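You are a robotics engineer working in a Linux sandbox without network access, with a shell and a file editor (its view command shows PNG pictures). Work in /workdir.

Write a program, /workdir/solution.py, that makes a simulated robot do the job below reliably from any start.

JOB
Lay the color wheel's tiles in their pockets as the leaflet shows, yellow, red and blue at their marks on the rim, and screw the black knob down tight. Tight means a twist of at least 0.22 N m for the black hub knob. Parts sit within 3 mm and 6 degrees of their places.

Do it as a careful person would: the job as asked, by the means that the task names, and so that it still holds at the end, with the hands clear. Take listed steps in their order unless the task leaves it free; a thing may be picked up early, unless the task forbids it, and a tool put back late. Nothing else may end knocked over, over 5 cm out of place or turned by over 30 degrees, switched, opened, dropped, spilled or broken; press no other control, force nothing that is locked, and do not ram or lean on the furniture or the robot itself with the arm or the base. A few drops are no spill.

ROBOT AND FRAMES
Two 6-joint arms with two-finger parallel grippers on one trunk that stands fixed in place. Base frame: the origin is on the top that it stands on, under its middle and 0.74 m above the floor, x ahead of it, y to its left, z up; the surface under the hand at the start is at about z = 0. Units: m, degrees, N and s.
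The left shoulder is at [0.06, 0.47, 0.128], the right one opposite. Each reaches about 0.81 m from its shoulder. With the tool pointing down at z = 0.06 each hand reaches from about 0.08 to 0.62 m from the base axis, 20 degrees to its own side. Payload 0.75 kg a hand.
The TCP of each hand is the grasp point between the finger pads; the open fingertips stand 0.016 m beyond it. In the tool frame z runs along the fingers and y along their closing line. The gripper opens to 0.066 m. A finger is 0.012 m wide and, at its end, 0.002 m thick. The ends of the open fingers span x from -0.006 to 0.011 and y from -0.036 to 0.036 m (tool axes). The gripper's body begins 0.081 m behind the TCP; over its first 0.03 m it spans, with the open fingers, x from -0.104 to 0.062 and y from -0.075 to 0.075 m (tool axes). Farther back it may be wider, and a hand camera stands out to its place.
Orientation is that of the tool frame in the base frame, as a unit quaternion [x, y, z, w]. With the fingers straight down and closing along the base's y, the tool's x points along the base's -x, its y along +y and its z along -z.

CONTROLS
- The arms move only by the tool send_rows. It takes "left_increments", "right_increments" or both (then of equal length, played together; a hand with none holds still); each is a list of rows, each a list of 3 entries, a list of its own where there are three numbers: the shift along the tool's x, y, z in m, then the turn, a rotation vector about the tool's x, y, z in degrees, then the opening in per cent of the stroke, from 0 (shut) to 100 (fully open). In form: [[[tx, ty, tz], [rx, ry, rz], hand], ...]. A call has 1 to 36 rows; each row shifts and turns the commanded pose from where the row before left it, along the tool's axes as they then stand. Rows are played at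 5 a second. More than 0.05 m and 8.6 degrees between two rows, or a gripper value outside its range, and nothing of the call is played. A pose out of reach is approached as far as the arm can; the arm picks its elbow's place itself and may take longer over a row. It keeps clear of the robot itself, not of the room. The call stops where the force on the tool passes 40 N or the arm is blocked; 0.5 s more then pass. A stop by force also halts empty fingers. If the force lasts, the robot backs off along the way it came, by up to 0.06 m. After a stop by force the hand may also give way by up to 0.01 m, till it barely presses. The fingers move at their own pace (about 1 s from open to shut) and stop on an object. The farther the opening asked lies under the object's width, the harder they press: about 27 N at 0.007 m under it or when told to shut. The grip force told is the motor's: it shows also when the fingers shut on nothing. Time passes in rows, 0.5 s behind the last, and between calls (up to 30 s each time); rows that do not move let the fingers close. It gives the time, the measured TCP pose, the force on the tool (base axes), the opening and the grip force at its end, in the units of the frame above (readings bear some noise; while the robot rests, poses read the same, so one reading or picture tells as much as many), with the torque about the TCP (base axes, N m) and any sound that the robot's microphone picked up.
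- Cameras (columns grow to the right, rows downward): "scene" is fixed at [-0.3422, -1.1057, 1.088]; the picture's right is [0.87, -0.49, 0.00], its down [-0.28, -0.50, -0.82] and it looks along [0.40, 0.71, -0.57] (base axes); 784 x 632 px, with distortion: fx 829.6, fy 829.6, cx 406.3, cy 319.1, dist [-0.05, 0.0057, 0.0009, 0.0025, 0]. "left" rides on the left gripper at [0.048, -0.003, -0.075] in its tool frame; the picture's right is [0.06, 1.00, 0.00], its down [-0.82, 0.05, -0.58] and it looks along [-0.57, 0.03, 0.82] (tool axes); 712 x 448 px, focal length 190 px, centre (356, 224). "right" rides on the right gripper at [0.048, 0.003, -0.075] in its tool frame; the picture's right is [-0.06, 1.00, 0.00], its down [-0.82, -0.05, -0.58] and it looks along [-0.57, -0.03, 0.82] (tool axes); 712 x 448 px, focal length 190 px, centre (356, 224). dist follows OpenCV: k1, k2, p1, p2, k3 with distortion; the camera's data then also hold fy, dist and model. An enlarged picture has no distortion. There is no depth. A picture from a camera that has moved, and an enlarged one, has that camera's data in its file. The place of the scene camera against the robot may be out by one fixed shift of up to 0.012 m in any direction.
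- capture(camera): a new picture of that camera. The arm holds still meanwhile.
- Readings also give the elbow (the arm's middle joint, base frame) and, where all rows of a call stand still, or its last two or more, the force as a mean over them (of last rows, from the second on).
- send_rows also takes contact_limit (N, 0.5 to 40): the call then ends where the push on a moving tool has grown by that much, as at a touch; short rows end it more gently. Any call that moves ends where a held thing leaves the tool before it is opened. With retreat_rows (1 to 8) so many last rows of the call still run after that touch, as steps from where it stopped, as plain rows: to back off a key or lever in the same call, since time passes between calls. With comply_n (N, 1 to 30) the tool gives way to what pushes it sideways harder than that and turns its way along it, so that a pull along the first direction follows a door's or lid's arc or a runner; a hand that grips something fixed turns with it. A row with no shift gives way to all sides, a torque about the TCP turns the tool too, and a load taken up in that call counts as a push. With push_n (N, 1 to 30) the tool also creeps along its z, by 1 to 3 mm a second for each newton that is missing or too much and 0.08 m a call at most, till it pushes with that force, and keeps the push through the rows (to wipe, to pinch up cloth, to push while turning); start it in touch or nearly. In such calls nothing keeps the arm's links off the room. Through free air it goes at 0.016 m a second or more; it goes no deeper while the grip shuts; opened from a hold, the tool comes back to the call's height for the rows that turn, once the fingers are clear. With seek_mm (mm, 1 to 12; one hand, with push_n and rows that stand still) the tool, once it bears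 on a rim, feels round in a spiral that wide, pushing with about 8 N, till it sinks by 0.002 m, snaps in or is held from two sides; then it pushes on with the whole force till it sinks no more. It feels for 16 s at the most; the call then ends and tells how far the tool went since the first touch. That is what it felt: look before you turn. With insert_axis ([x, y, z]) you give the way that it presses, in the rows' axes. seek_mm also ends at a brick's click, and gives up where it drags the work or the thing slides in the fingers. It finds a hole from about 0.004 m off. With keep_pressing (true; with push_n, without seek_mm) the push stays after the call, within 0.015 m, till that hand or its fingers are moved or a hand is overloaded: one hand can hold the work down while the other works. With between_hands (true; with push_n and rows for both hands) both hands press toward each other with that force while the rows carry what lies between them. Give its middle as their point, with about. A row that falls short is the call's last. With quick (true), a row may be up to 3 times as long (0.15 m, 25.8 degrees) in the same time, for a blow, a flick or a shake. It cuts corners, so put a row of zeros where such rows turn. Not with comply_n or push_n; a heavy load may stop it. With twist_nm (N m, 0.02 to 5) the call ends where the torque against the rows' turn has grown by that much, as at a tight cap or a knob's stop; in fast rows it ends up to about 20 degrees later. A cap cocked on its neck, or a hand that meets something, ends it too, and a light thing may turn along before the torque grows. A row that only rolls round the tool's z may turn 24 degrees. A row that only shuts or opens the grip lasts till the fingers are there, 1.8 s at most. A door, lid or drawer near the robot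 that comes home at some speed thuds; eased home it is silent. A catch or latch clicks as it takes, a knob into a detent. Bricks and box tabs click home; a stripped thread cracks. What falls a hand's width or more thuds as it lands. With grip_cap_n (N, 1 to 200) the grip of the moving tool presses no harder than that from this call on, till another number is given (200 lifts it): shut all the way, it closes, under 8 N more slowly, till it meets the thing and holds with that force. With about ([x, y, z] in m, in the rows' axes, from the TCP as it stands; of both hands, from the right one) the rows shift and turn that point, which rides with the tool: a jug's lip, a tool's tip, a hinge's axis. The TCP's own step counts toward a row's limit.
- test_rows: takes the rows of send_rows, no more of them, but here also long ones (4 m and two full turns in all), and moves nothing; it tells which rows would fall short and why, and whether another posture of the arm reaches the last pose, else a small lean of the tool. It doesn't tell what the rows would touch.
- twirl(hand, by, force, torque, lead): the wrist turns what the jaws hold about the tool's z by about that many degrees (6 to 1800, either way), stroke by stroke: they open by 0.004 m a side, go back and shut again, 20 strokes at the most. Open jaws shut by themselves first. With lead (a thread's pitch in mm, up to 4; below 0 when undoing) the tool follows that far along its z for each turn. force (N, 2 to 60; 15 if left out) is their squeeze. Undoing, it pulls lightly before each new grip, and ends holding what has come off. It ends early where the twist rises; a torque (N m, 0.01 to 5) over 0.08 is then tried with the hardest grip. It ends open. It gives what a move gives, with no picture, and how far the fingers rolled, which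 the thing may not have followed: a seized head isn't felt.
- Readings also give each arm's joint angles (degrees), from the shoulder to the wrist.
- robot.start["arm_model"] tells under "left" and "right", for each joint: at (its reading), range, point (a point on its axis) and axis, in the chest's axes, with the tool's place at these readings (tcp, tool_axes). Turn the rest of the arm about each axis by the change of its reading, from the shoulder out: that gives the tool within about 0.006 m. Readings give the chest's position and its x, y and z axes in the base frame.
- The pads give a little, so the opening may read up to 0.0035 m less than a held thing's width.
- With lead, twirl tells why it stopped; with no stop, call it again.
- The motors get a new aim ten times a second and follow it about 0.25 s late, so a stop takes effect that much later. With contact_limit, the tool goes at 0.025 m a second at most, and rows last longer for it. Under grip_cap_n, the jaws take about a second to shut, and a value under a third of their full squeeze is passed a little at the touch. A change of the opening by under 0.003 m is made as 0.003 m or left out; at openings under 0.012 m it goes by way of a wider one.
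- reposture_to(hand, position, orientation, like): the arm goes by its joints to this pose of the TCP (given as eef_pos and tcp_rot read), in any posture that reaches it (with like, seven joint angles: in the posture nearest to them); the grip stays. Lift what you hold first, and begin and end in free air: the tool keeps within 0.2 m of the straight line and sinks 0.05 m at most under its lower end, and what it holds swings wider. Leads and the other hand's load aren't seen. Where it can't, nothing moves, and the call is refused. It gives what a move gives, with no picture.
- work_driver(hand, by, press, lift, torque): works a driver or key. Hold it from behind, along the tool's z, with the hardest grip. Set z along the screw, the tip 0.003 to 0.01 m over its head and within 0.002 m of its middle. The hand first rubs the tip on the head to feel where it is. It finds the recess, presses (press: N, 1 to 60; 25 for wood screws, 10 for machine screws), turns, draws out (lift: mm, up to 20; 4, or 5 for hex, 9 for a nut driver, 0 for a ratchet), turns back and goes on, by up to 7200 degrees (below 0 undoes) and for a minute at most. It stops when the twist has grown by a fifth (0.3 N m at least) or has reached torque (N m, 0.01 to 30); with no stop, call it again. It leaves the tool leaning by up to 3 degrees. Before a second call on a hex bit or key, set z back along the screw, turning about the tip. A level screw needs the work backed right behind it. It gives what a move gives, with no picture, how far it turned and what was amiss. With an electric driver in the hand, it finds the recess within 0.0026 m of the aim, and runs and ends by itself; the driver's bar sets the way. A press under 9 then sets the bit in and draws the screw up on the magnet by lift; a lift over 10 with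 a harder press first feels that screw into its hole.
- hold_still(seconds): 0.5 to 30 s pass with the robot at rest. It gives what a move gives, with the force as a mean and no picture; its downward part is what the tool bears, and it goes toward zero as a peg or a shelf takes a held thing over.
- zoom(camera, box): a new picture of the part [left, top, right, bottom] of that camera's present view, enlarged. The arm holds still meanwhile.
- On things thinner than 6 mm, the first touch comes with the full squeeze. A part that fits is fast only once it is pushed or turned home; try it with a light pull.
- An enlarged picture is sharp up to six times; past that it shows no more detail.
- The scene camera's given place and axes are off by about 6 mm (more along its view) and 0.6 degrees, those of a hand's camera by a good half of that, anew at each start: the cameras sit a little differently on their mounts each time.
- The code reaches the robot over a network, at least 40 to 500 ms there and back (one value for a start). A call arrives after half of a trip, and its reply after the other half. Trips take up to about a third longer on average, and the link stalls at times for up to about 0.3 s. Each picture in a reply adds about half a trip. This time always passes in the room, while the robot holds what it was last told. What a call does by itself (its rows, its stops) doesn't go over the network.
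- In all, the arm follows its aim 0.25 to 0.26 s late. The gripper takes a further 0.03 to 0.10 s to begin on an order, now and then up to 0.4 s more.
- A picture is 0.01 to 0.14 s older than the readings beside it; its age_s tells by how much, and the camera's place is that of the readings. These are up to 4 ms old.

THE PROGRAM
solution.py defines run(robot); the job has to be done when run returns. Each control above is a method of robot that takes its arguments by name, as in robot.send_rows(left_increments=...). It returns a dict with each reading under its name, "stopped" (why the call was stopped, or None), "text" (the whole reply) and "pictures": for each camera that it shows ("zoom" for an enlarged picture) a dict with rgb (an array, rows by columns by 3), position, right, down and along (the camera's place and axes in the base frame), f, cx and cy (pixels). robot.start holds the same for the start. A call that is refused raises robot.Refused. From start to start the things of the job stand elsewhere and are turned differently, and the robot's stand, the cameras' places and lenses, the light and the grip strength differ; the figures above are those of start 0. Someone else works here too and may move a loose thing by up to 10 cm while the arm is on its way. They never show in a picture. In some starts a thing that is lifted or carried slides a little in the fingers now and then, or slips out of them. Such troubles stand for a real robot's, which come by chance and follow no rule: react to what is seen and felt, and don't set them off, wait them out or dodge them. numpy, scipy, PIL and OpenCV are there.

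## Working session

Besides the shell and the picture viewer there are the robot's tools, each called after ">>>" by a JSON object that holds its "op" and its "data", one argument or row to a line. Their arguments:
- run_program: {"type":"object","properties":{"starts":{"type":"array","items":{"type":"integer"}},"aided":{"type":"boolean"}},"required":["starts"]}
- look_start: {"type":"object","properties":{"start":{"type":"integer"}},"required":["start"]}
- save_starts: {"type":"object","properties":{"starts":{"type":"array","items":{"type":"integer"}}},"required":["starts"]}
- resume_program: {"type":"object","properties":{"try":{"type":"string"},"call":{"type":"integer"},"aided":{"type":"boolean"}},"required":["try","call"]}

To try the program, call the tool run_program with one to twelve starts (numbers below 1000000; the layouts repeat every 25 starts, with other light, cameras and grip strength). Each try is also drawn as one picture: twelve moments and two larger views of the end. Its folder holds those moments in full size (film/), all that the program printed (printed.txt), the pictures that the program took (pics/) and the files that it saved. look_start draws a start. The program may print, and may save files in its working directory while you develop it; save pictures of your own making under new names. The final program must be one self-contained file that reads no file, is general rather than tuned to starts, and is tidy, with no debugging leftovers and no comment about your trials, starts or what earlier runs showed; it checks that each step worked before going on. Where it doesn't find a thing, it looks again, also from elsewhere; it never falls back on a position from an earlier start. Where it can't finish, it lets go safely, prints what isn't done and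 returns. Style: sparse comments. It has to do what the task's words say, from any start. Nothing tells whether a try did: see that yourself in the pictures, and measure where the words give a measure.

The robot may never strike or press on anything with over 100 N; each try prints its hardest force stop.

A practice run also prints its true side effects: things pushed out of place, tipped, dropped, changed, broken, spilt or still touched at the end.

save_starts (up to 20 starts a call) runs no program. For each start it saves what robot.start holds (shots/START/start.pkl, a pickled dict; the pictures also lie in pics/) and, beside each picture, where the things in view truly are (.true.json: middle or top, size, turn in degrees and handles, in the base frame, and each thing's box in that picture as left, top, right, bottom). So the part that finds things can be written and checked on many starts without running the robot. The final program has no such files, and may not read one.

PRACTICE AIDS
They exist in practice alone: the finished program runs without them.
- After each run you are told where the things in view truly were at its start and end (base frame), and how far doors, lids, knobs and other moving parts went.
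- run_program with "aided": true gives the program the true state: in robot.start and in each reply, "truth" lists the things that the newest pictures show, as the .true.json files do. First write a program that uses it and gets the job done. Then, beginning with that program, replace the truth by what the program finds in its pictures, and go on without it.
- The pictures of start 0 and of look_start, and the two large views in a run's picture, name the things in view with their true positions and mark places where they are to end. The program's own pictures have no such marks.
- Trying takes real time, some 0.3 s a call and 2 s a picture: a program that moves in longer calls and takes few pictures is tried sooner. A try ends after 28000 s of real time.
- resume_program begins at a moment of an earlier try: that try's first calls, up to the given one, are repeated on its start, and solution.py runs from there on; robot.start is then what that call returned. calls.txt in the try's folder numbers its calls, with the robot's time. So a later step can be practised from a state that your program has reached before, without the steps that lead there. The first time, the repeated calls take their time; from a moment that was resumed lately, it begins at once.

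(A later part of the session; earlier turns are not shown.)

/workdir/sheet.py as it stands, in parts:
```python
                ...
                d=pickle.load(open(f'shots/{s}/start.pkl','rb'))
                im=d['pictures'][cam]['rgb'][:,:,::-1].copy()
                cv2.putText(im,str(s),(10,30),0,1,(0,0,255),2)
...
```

View /workdir/tmp/sheet_scene_0.png

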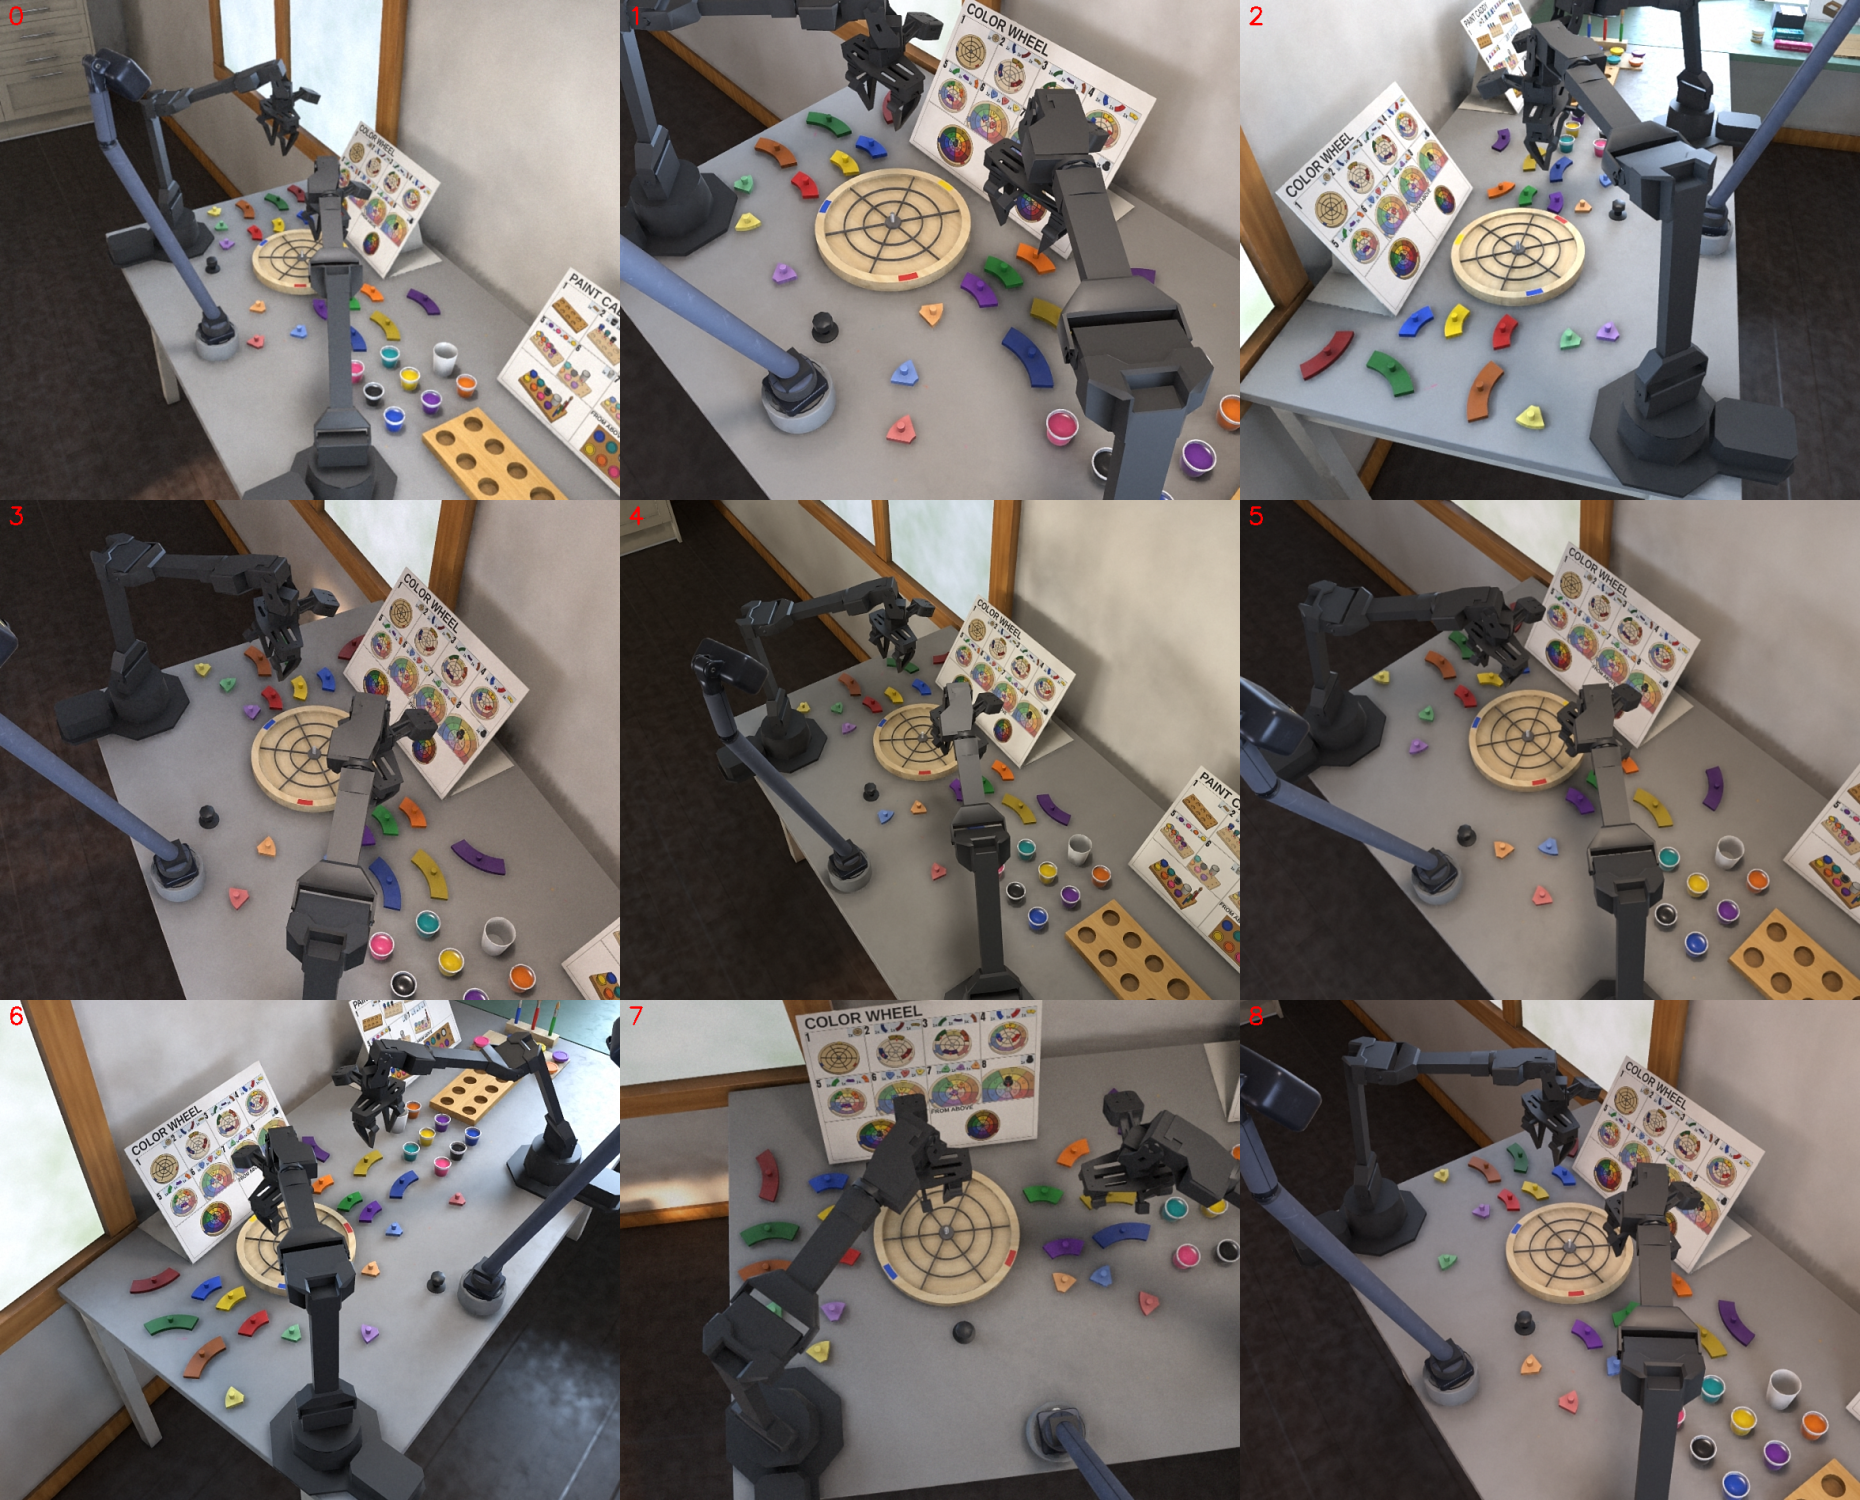

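View /workdir/tmp/sheet_scene_9.png

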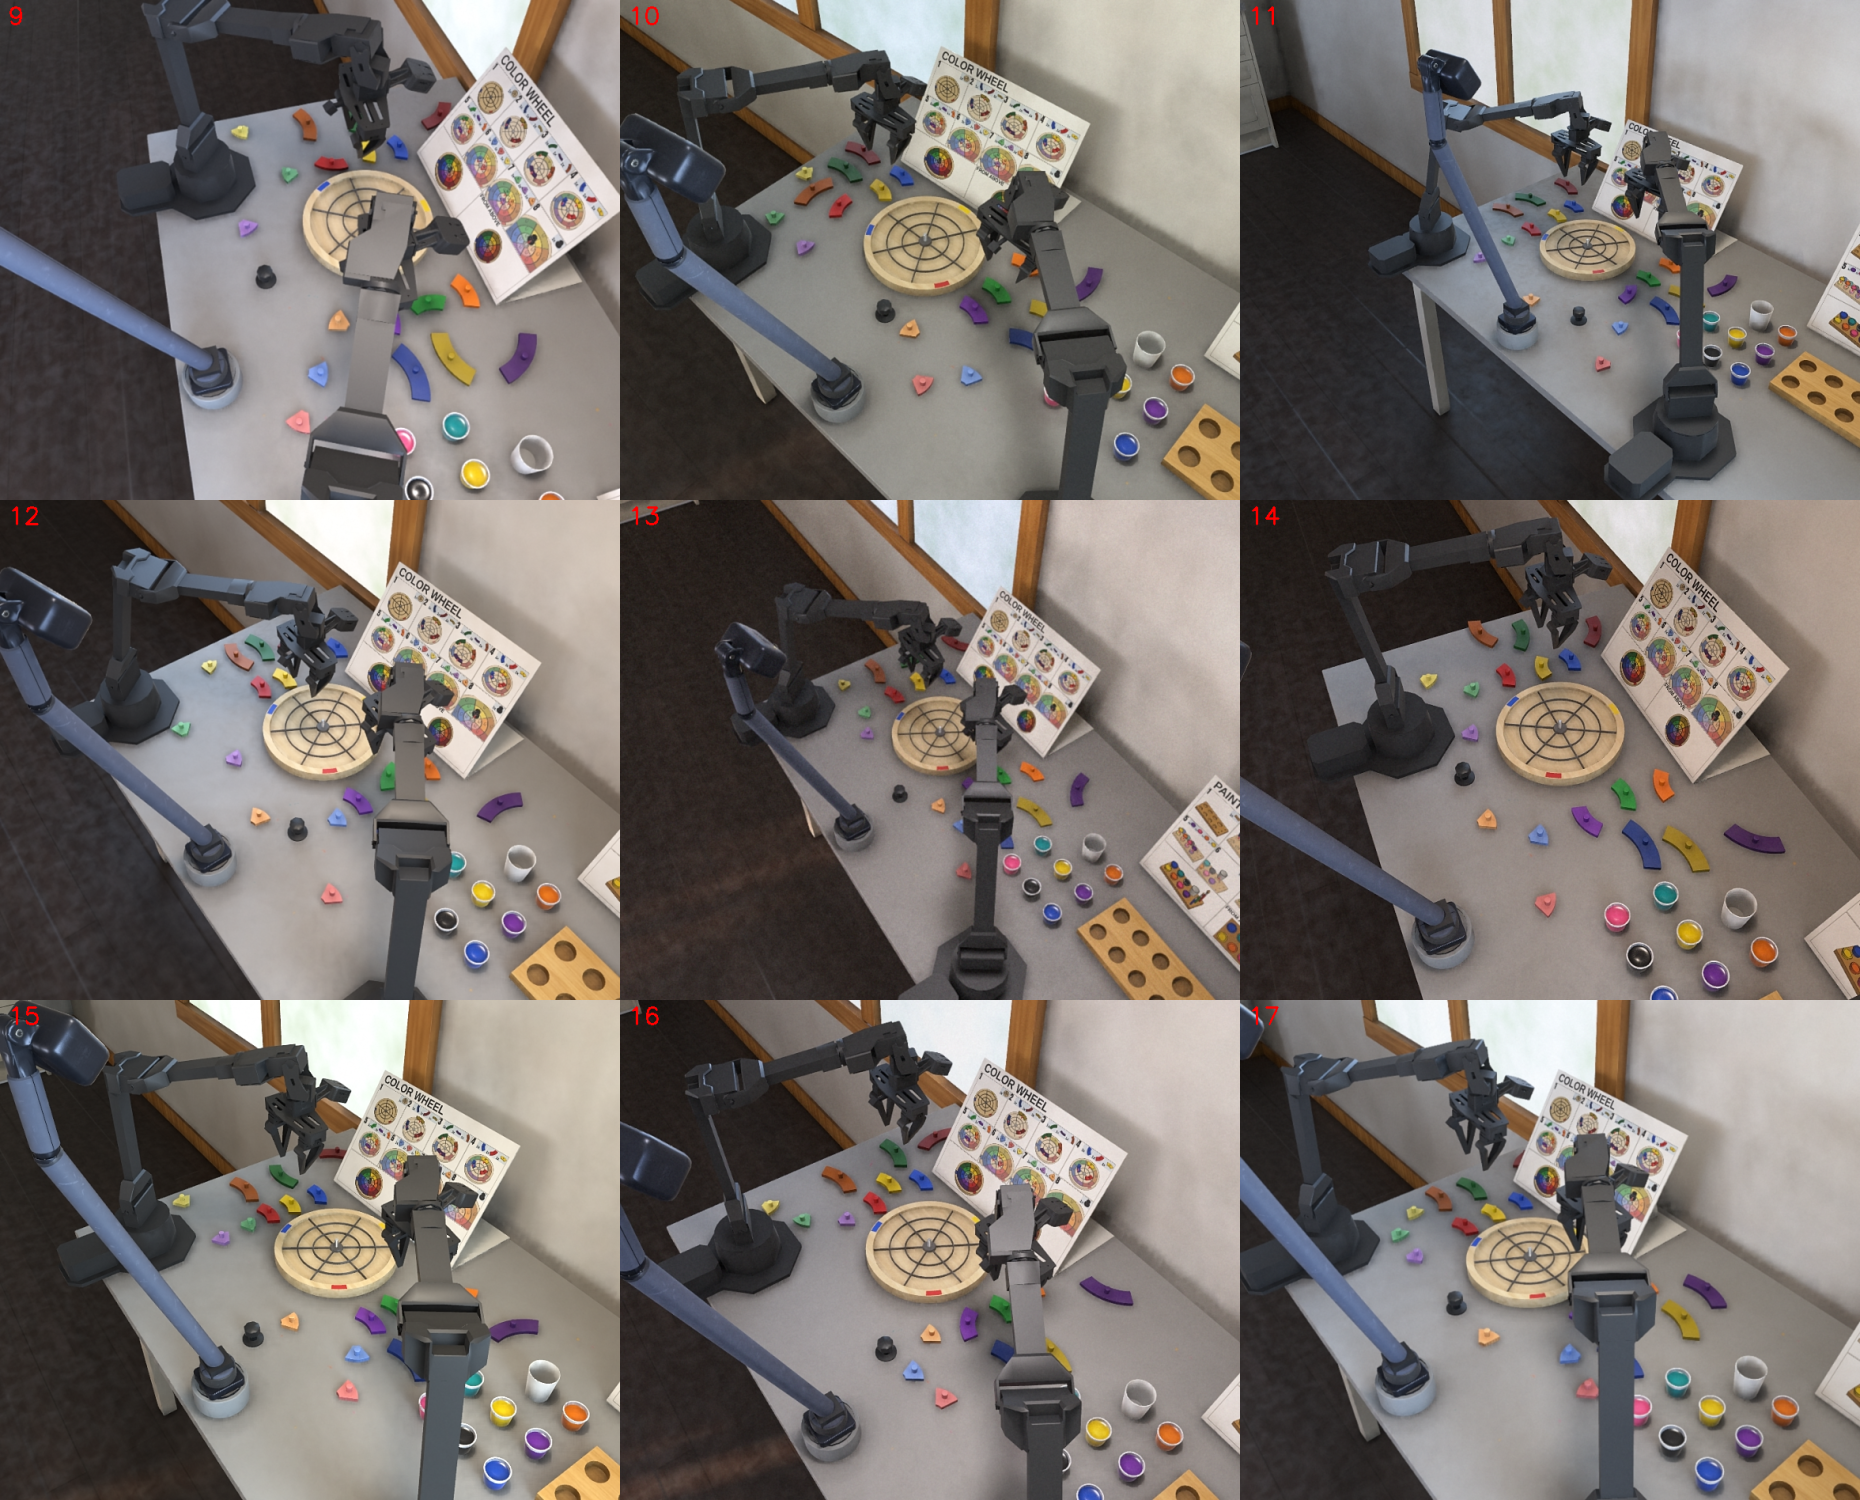

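```bash
cd /workdir; cat > solution.py <<'E'
import numpy as np, cv2, pickle
def run(robot):
    r=robot.reposture_to(hand='left', position=[0.25,0.35,0.25], orientation=[0,1,0,0])
    print(r['text'])
    print(r.keys())
    print(robot.start.get('truth'))
    r=robot.reposture_to(hand='right', position=[0.25,-0.35,0.25], orientation=[0,1,0,0])
    r=robot.capture(camera='scene')
    print(r['text'])
    for box in ([215,0,385,140],[380,0,550,140],[220,90,390,220],[380,90,550,220],[340,230,540,400],[420,310,480,360],[440,390,500,450],[530,330,600,390]):
        r=robot.zoom(camera='scene',box=box)
        print(r['text'], r['pictures']['zoom']['rgb'].shape, r.get('truth'))
    print([a for a in dir(robot) if not a.startswith('__')])
E
```

```text
(no output)
```

>>> {"op": "run_program", "data": {
  "starts": [7],
  "aided": true
}}

```text
start 7: the program ran to its end; ended at 6 s after 11 calls; force stops 0; side effects: none; picture: runs/004_start7/film.png
truly, at the start (base frame, m): round wheel board middle [0.38, 0.145, 0.023], turned -90.0 degrees; light yellow tile middle [0.185, 0.399, 0.012], turned -72.0 degrees; light orange tile middle [0.262, -0.059, 0.012], turned -113.0 degrees; light red tile middle [0.206, -0.212, 0.012], turned 2.0 degrees; light purple tile middle [0.257, 0.369, 0.012], turned -89.0 degrees; light blue tile middle [0.263, -0.136, 0.012], turned -62.0 degrees; light green tile middle [0.27, 0.483, 0.012], turned 178.0 degrees; bright yellow tile middle [0.45, 0.348, 0.012], turned -77.0 degrees; bright orange tile middle [0.523, -0.128, 0.012], turned -57.0 degrees; bright red tile middle [0.363, 0.352, 0.012], turned -98.0 degrees; bright purple tile middle [0.329, -0.074, 0.012], turned -89.0 degrees; bright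 blue tile middle [0.517, 0.363, 0.012], turned -88.0 degrees; bright green tile middle [0.441, -0.052, 0.012], turned -101.0 degrees; dark yellow tile middle [0.422, -0.18, 0.012], turned -90.0 degrees; dark orange tile middle [0.349, 0.488, 0.012], turned -90.0 degrees; dark red tile middle [0.547, 0.483, 0.012], turned -177.0 degrees
truly, at the end (base frame, m): round wheel board middle [0.38, 0.145, 0.023], turned -90.0 degrees; light yellow tile middle [0.185, 0.399, 0.012], turned -72.0 degrees; light orange tile middle [0.262, -0.059, 0.012], turned -113.0 degrees; light red tile middle [0.206, -0.212, 0.012], turned 2.0 degrees; light purple tile middle [0.257, 0.369, 0.012], turned -89.0 degrees; light blue tile middle [0.263, -0.136, 0.012], turned -62.0 degrees; light green tile middle [0.27, 0.483, 0.012], turned 178.0 degrees; bright yellow tile middle [0.45, 0.348, 0.012], turned -77.0 degrees; bright orange tile middle [0.523, -0.128, 0.012], turned -57.0 degrees; bright red tile middle [0.363, 0.352, 0.012], turned -98.0 degrees; bright purple tile middle [0.329, -0.074, 0.012], turned -89.0 degrees; bright blue tile middle [0.517, 0.363, 0.012], turned -88.0 degrees; bright green tile middle [0.441, -0.052, 0.012], turned -101.0 degrees; dark yellow tile middle [0.422, -0.18, 0.012], turned -90.0 degrees; dark orange tile middle [0.349, 0.488, 0.012], turned -90.0 degrees; dark red tile middle [0.547, 0.483, 0.012], turned -177.0 degrees
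'tilt': 0, 'foot_top_z': [0.0, 0.023]}]
10.58 times; it has an f, cx and cy of its own (636, 784, 3) [{'name': 'round wheel board', 'centre': [0.38, 0.145, 0.023], 'size': [0.274, 0.274, 0.046], 'yaw': -90.0, 'tilt': 0, 'foot_top_z': [0.0, 0.046]}, {'name': 'light yellow tile', 'centre': [0.185, 0.399, 0.012], 'size': [0.046, 0.035, 0.023], 'yaw': -72.0, 'tilt': 0, 'foot_top_z': [0.0, 0.023]}, {'name': 'light orange tile', 'centre': [0.262, -0.059, 0.012], 'size': [0.046, 0.035, 0.023], 'yaw': -113.0, 'tilt': 0, 'foot_top_z': [0.0, 0.023]}, {'name': 'light red tile', 'centre': [0.206, -0.212, 0.012], 'size': [0.046, 0.035, 0.023], 'yaw': 2.0, 'tilt': 0, 'foot_top_z': [0.0, 0.023]}, {'name': 'light purple tile', 'centre': [0.257, 0.369, 0.012], 'size': [0.046, 0.035, 0.023], 'yaw': -89.0, 'tilt': 0, 'foot_top_z': [0.0, 0.023]}, {'name': 'light blue tile', 'centre': [0.263, -0.136, 0.012], 'size': [0.046, 0.035, 0.023], 'yaw': -62.0, 'tilt': 0, 'foot_top_z': [0.0, 0.023]}, {'name': 'light green tile', 'centre': [0.27, 0.483, 0.012], 'size': [0.046, 0.035, 0.023], 'yaw': 178.0, 'tilt': 0, 'foot_top_z': [0.0, 0.023]}, {'name': 'bright yellow tile', 'centre': [0.45, 0.348, 0.012], 'size': [0.081, 0.036, 0.023], 'yaw': -77.0, 'tilt': 0, 'foot_top_z': [0.0, 0.023]}, {'name': 'bright orange tile', 'centre': [0.523, -0.128, 0.012], 'size': [0.081, 0.036, 0.023], 'yaw': -57.0, 'tilt': 0, 'foot_top_z': [0.0, 0.023]}, {'name': 'bright red tile', 'centre': [0.363, 0.352, 0.012], 'size': [0.081, 0.036, 0.023], 'yaw': -98.0, 'tilt': 0, 'foot_top_z': [0.0, 0.023]}, {'name': 'bright purple tile', 'centre': [0.329, -0.074, 0.012], 'size': [0.081, 0.036, 0.023], 'yaw': -89.0, 'tilt': 0, 'foot_top_z': [0.0, 0.023]}, {'name': 'bright blue tile', 'centre': [0.517, 0.363, 0.012], 'size': [0.081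, 0.036, 0.023], 'yaw': -88.0, 'tilt': 0, 'foot_top_z': [0.0, 0.023]}, {'name': 'bright green tile', 'centre': [0.441, -0.052, 0.012], 'size': [0.081, 0.036, 0.023], 'yaw': -101.0, 'tilt': 0, 'foot_top_z': [0.0, 0.023]}, {'name': 'dark yellow tile', 'centre': [0.422, -0.18, 0.012], 'size': [0.117, 0.043, 0.023], 'yaw': -90.0, 'tilt': 0, 'foot_top_z': [0.0, 0.023]}, {'name': 'dark orange tile', 'centre': [0.349, 0.488, 0.012], 'size': [0.117, 0.043, 0.023], 'yaw': -90.0, 'tilt': 0, 'foot_top_z': [0.0, 0.023]}, {'name': 'dark red tile', 'centre': [0.547, 0.483, 0.012], 'size': [0.117, 0.043, 0.023], 'yaw': -177.0, 'tilt': 0, 'foot_top_z': [0.0, 0.023]}]
['Refused', '_answer', '_n', 'start']
```

```bash
cd /workdir; ls -R runs/004_start7; cat runs/004_start7/calls.txt; cut -c1-400 runs/004_start7/printed.txt | head -50; cd runs/004_start7/pics; python3 -c "
import cv2,glob,numpy as np
f=sorted(glob.glob('*zoom.png'))
ims=[cv2.resize(cv2.imread(x),(784,636)) for x in f]
cv2.imwrite('/workdir/tmp/a.png',np.vstack([np.hstack(ims[:2]),np.hstack(ims[2:4])]))
cv2.imwrite('/workdir/tmp/b.png',np.vstack([np.hstack(ims[4:6]),np.hstack(ims[6:8])]))
"
```

```text
runs/004_start7:
calls.txt
film
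film.png
pics
printed.txt
solution.py

runs/004_start7/film:
00_0s.png
01_0s.png
02_0s.png
03_4s.png
04_4s.png
05_4s.png
06_4s.png
07_4s.png
08_4s.png
09_6s.png
10_6s.png
11_6s.png

runs/004_start7/pics:
000_left.json
000_left.png
000_right.json
000_right.png
000_scene.json
000_scene.png
003_scene.json
003_scene.png
004_zoom.json
004_zoom.png
005_zoom.json
005_zoom.png
006_zoom.json
006_zoom.png
007_zoom.json
007_zoom.png
008_zoom.json
008_zoom.png
009_zoom.json
009_zoom.png
010_zoom.json
010_zoom.png
011_zoom.json
011_zoom.png
1 1.6 s reposture_to
2 3.5 s reposture_to
3 3.6 s capture
4 3.9 s zoom
5 4.2 s zoom
6 4.5 s zoom
7 4.8 s zoom
8 5.1 s zoom
9 5.5 s zoom
10 5.8 s zoom
11 6.0 s zoom
time_s: 1.6
left_eef_pos: [0.2513, 0.3474, 0.2472]
left_tcp_rot: [0.002, 1.0, 0.003, -0.006]
left_force: [3.5, -3.4, 2.3]
left_ft_torque: [-0.06, -0.07, 0.1]
left_width: 0.0661
left_finger_force: 0.1
left_joint angles: [32.6, -24.3, 0.0, 110.3, 0.1, 94.9, 32.3]
left_elbow: [0.0019, 0.5069, 0.4261]
right_eef_pos: [0.3315, -0.1176, 0.2364]
right_tcp_rot: [-0.004, 1.0, -0.01, -0.008]
right_force: [-2.3, -3.6, -2.7]
right_ft_torque: [0.01, -0.06, -0.04]
right_width: 0.0661
right_finger_force: 0.1
right_joint angles: [52.4, 18.8, 0.0, 62.8, 0.1, 99.8, 51.9]
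right_elbow: [0.1538, -0.349, 0.393]
chest position: [-0.0001, 0.0, 0.1279]
chest axes: [[1.0, 0.0001, 0.0], [-0.0001, 1.0, 0.0], [0.0, 0.0, 1.0]]
dict_keys(['stopped', 'text', 'time_s', 'left_eef_pos', 'left_tcp_rot', 'left_force', 'left_ft_torque', 'left_width', 'left_finger_force', 'left_joint angles', 'left_elbow', 'right_eef_pos', 'right_tcp_rot', 'right_force', 'right_ft_torque', 'right_width', 'right_finger_force', 'right_joint angles', 'right_elbow', 'chest position', 'chest axes', 'truth', 'pictures'])
[{'name': 'round wheel board', 'centre': [0.38, 0.145, 0.023], 'size': [0.274, 0.274, 0.046], 'yaw': -90.0, 'tilt': 0, 'foot_top_z': [0.0, 0.046]}, {'name': 'light yellow tile', 'centre': [0.185, 0.399, 0.012], 'size': [0.046, 0.035, 0.023], 'yaw': -72.0, 'tilt': 0, 'foot_top_z': [0.0, 0.023]}, {'name': 'light orange tile', 'centre': [0.262, -0.059, 0.012], 'size': [0.046, 0.035, 0.023], 'yaw': -1
taken
4.42 times; it has an f, cx and cy of its own (636, 784, 3) [{'name': 'round wheel board', 'centre': [0.38, 0.145, 0.023], 'size': [0.274, 0.274, 0.046], 'yaw': -90.0, 'tilt': 0, 'foot_top_z': [0.0, 0.046]}, {'name': 'light yellow tile', 'centre': [0.185, 0.399, 0.012], 'size': [0.046, 0.035, 0.023], 'yaw': -72.0, 'tilt': 0, 'foot_top_z': [0.0, 0.023]}, {'name': 'light orange tile', 'centre': [0.2
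4.45 times; it has an f, cx and cy of its own (636, 784, 3) [{'name': 'round wheel board', 'centre': [0.38, 0.145, 0.023], 'size': [0.274, 0.274, 0.046], 'yaw': -90.0, 'tilt': 0, 'foot_top_z': [0.0, 0.046]}, {'name': 'light yellow tile', 'centre': [0.185, 0.399, 0.012], 'size': [0.046, 0.035, 0.023], 'yaw': -72.0, 'tilt': 0, 'foot_top_z': [0.0, 0.023]}, {'name': 'light orange tile', 'centre': [0.2
4.56 times; it has an f, cx and cy of its own (636, 784, 3) [{'name': 'round wheel board', 'centre': [0.38, 0.145, 0.023], 'size': [0.274, 0.274, 0.046], 'yaw': -90.0, 'tilt': 0, 'foot_top_z': [0.0, 0.046]}, {'name': 'light yellow tile', 'centre': [0.185, 0.399, 0.012], 'size': [0.046, 0.035, 0.023], 'yaw': -72.0, 'tilt': 0, 'foot_top_z': [0.0, 0.023]}, {'name': 'light orange tile', 'centre': [0.2
4.59 times; it has an f, cx and cy of its own (636, 784, 3) [{'name': 'round wheel board', 'centre': [0.38, 0.145, 0.023], 'size': [0.274, 0.274, 0.046], 'yaw': -90.0, 'tilt': 0, 'foot_top_z': [0.0, 0.046]}, {'name': 'light yellow tile', 'centre': [0.185, 0.399, 0.012], 'size': [0.046, 0.035, 0.023], 'yaw': -72.0, 'tilt': 0, 'foot_top_z': [0.0, 0.023]}, {'name': 'light orange tile', 'centre': [0.2
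3.74 times; it has an f, cx and cy of its own (636, 784, 3) [{'name': 'round wheel board', 'centre': [0.38, 0.145, 0.023], 'size': [0.274, 0.274, 0.046], 'yaw': -90.0, 'tilt': 0, 'foot_top_z': [0.0, 0.046]}, {'name': 'light yellow tile', 'centre': [0.185, 0.399, 0.012], 'size': [0.046, 0.035, 0.023], 'yaw': -72.0, 'tilt': 0, 'foot_top_z': [0.0, 0.023]}, {'name': 'light orange tile', 'centre': [0.2
12.72 times; it has an f, cx and cy of its own (636, 784, 3) [{'name': 'round wheel board', 'centre': [0.38, 0.145, 0.023], 'size': [0.274, 0.274, 0.046], 'yaw': -90.0, 'tilt': 0, 'foot_top_z': [0.0, 0.046]}, {'name': 'light yellow tile', 'centre': [0.185, 0.399, 0.012], 'size': [0.046, 0.035, 0.023], 'yaw': -72.0, 'tilt': 0, 'foot_top_z': [0.0, 0.023]}, {'name': 'light orange tile', 'centre': [0.
10.58 times; it has an f, cx and cy of its own (636, 784, 3) [{'name': 'round wheel board', 'centre': [0.38, 0.145, 0.023], 'size': [0.274, 0.274, 0.046], 'yaw': -90.0, 'tilt': 0, 'foot_top_z': [0.0, 0.046]}, {'name': 'light yellow tile', 'centre': [0.185, 0.399, 0.012], 'size': [0.046, 0.035, 0.023], 'yaw': -72.0, 'tilt': 0, 'foot_top_z': [0.0, 0.023]}, {'name': 'light orange tile', 'centre': [0.
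10.58 times; it has an f, cx and cy of its own (636, 784, 3) [{'name': 'round wheel board', 'centre': [0.38, 0.145, 0.023], 'size': [0.274, 0.274, 0.046], 'yaw': -90.0, 'tilt': 0, 'foot_top_z': [0.0, 0.046]}, {'name': 'light yellow tile', 'centre': [0.185, 0.399, 0.012], 'size': [0.046, 0.035, 0.023], 'yaw': -72.0, 'tilt': 0, 'foot_top_z': [0.0, 0.023]}, {'name': 'light orange tile', 'centre': [0.
['Refused', '_answer', '_n', 'start']
```

View /workdir/tmp/a.png

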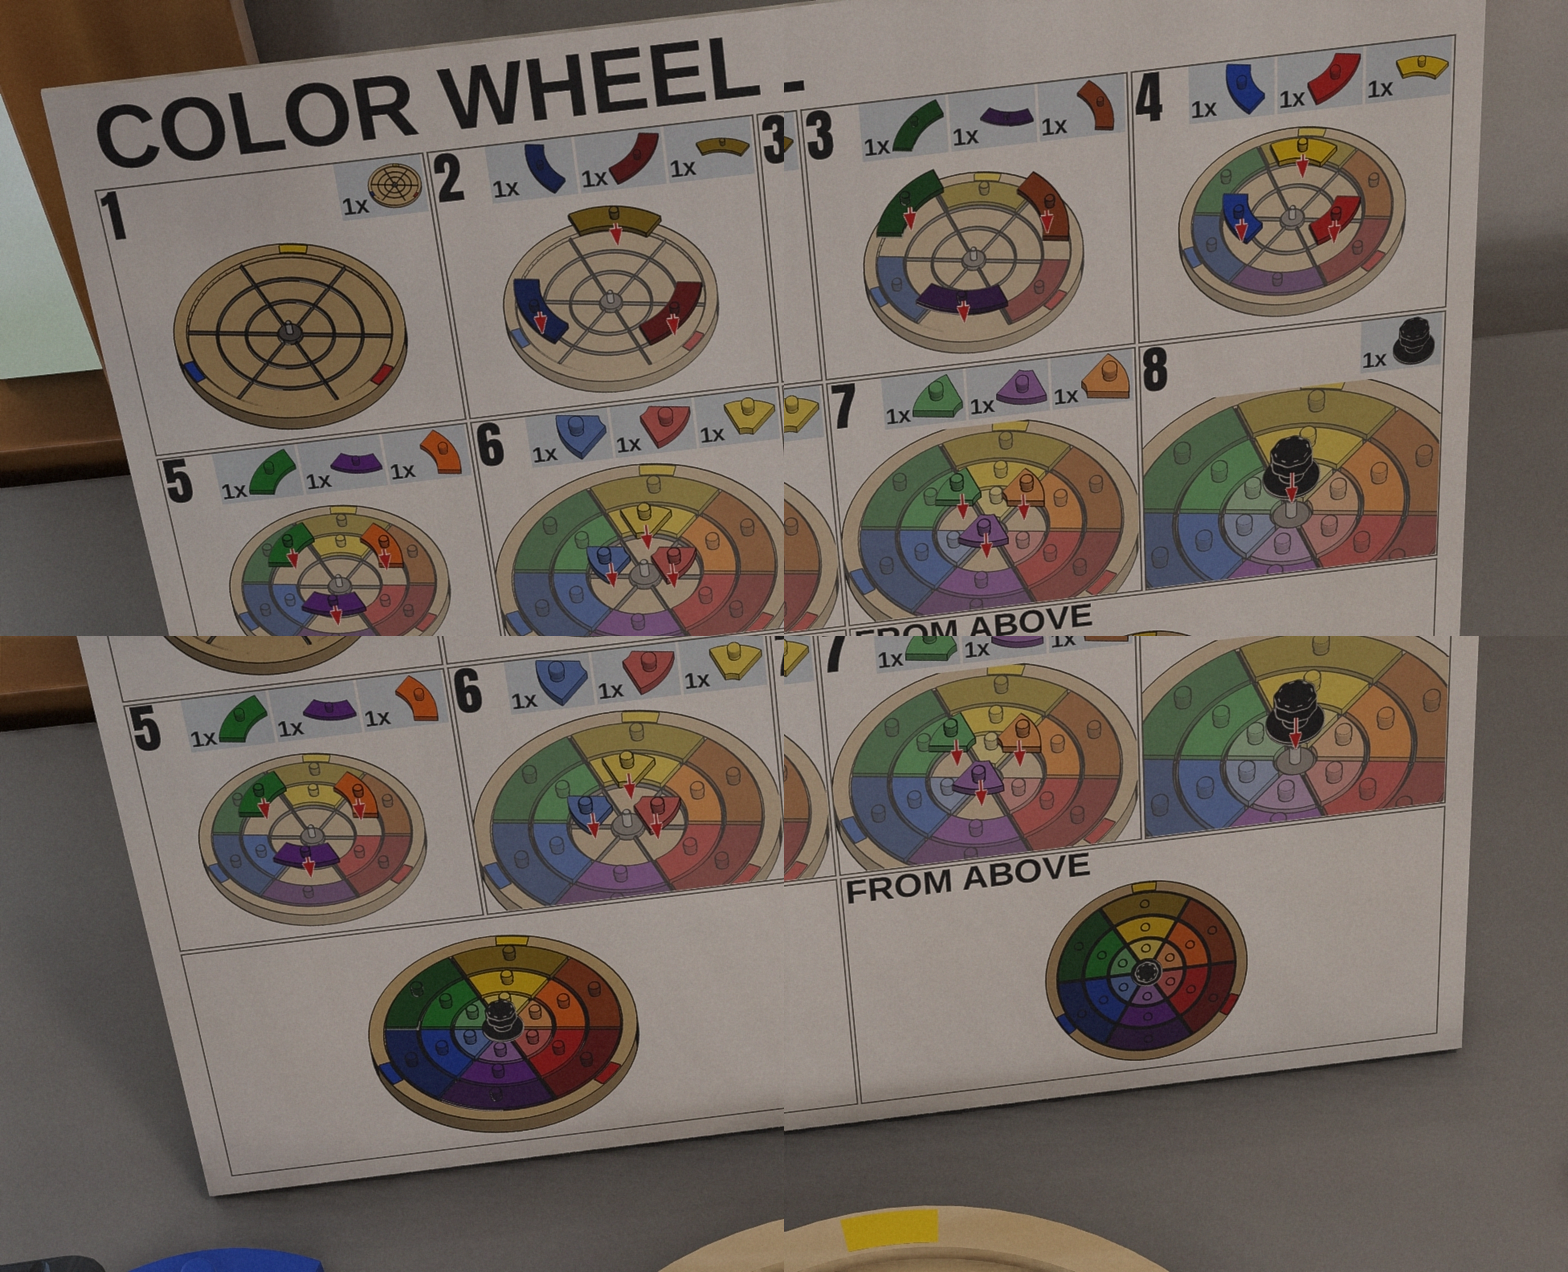

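View /workdir/tmp/b.png

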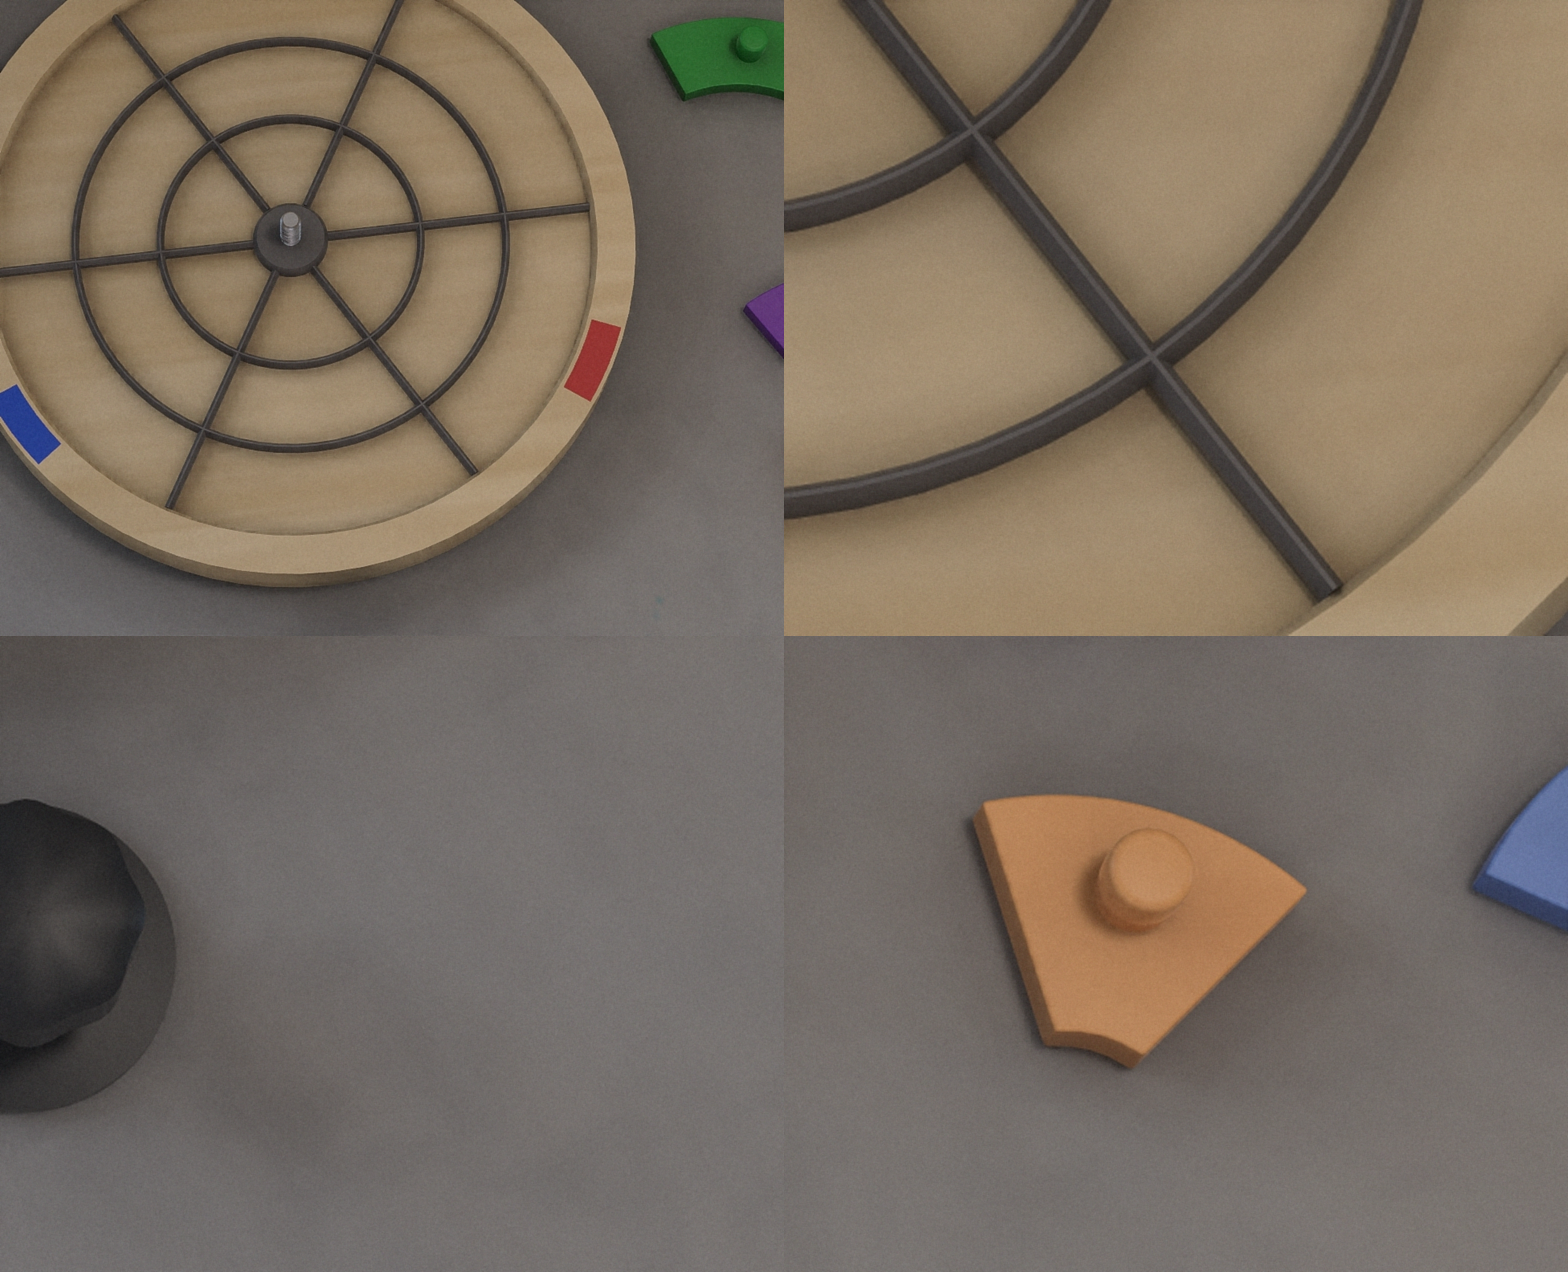

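View /workdir/runs/004_start7/film.png

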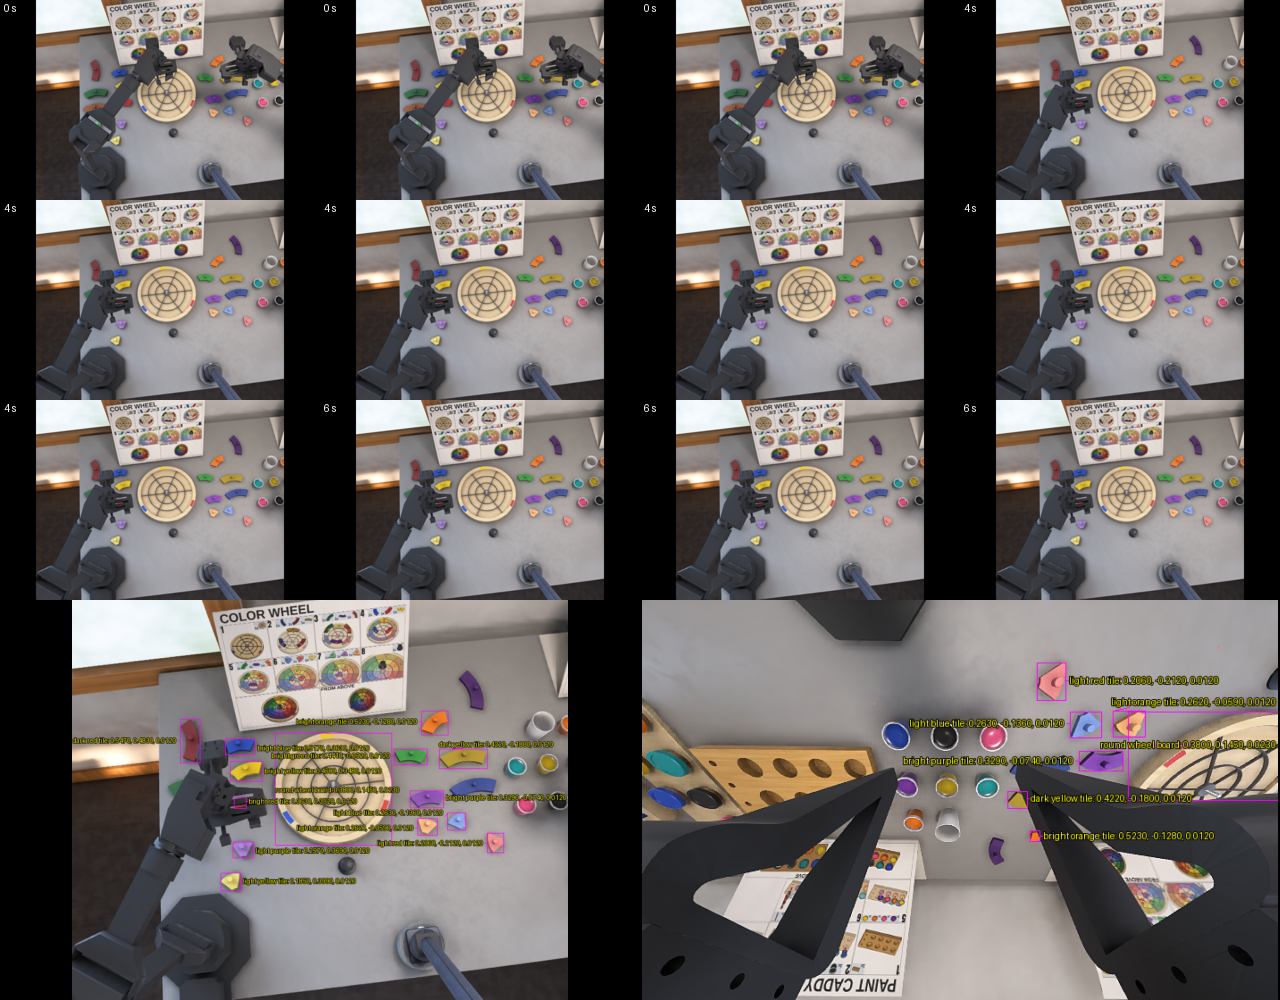

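```bash
cd /workdir; cat > solution.py <<'E'
import numpy as np, cv2, pickle, time
from scipy.spatial.transform import Rotation as Rot
np.set_printoptions(precision=4,suppress=True,linewidth=200)
LOG=[]
def pose(r,h): return np.array(r[h+'_eef_pos']),Rot.from_quat(r[h+'_tcp_rot']).as_matrix()
def down(yaw,tilt=0): return Rot.from_euler('z',yaw,degrees=True).as_matrix()@np.diag([-1.,1,-1])@Rot.from_euler('y',tilt,degrees=True).as_matrix()
def run(robot):
    def keep(tag,r):
        LOG.append((tag,{k:v for k,v in r.items() if k!='truth'}))
        p,R=pose(r,'left') if 'left_eef_pos' in r else (None,None)
        if p is not None: print(tag,p,Rot.from_matrix(R@np.diag([-1.,1,-1])).as_rotvec(degrees=True),r['left_force'],r['time_s'],list(r.get('pictures',{})),time.time()%1000)
        return r
    robot.reposture_to(hand='right', position=[0.25,-0.35,0.25], orientation=[0,1,0,0])
    for p,yaw in (([0.38,0.145,0.12],0),([0.40,0.145,0.09],60),([0.38,0.12,0.09],-90),([0.30,0.145,0.08],0),([0.19,0.16,0.08],0),([0.19,0.16,0.08],-80),([0.36,0.40,0.08],0),([0.30,0.42,0.07],-60),([0.45,0.42,0.07],30)):
        r=keep('repo',robot.reposture_to(hand='left', position=p, orientation=list(Rot.from_matrix(down(yaw)).as_quat())))
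        keep('cap',robot.capture(camera='left'))
        keep('zoom',robot.zoom(camera='left',box=[178,0,534,224]))
    r=keep('repo',robot.reposture_to(hand='left', position=[0.38,0.145,0.09], orientation=[0,1,0,0]))
    for d in ([0,0,0],[0,0,0],[.001,0,0],[.001,0,0],[.001,0,0],[.002,0,0],[-.001,0,0],[-.002,0,0],[-.002,0,0],[0,.002,0],[0,.002,0],[0,.002,0],[0,-.002,0],[0,-.002,0],[0,-.002,0],[0,0,.01],[0,0,-.002],[0,0,-.002],[0,0,-.002]):
        r=keep('row %s'%d,robot.send_rows(left_increments=[[d,[0,0,0],100]]))
    print(r['text'])
    print(robot.test_rows(left_increments=[[[0,0.3,0],[0,0,0],100]]))
    pickle.dump(LOG,open('log.pkl','wb'))
E
```

```text
(no output)
```

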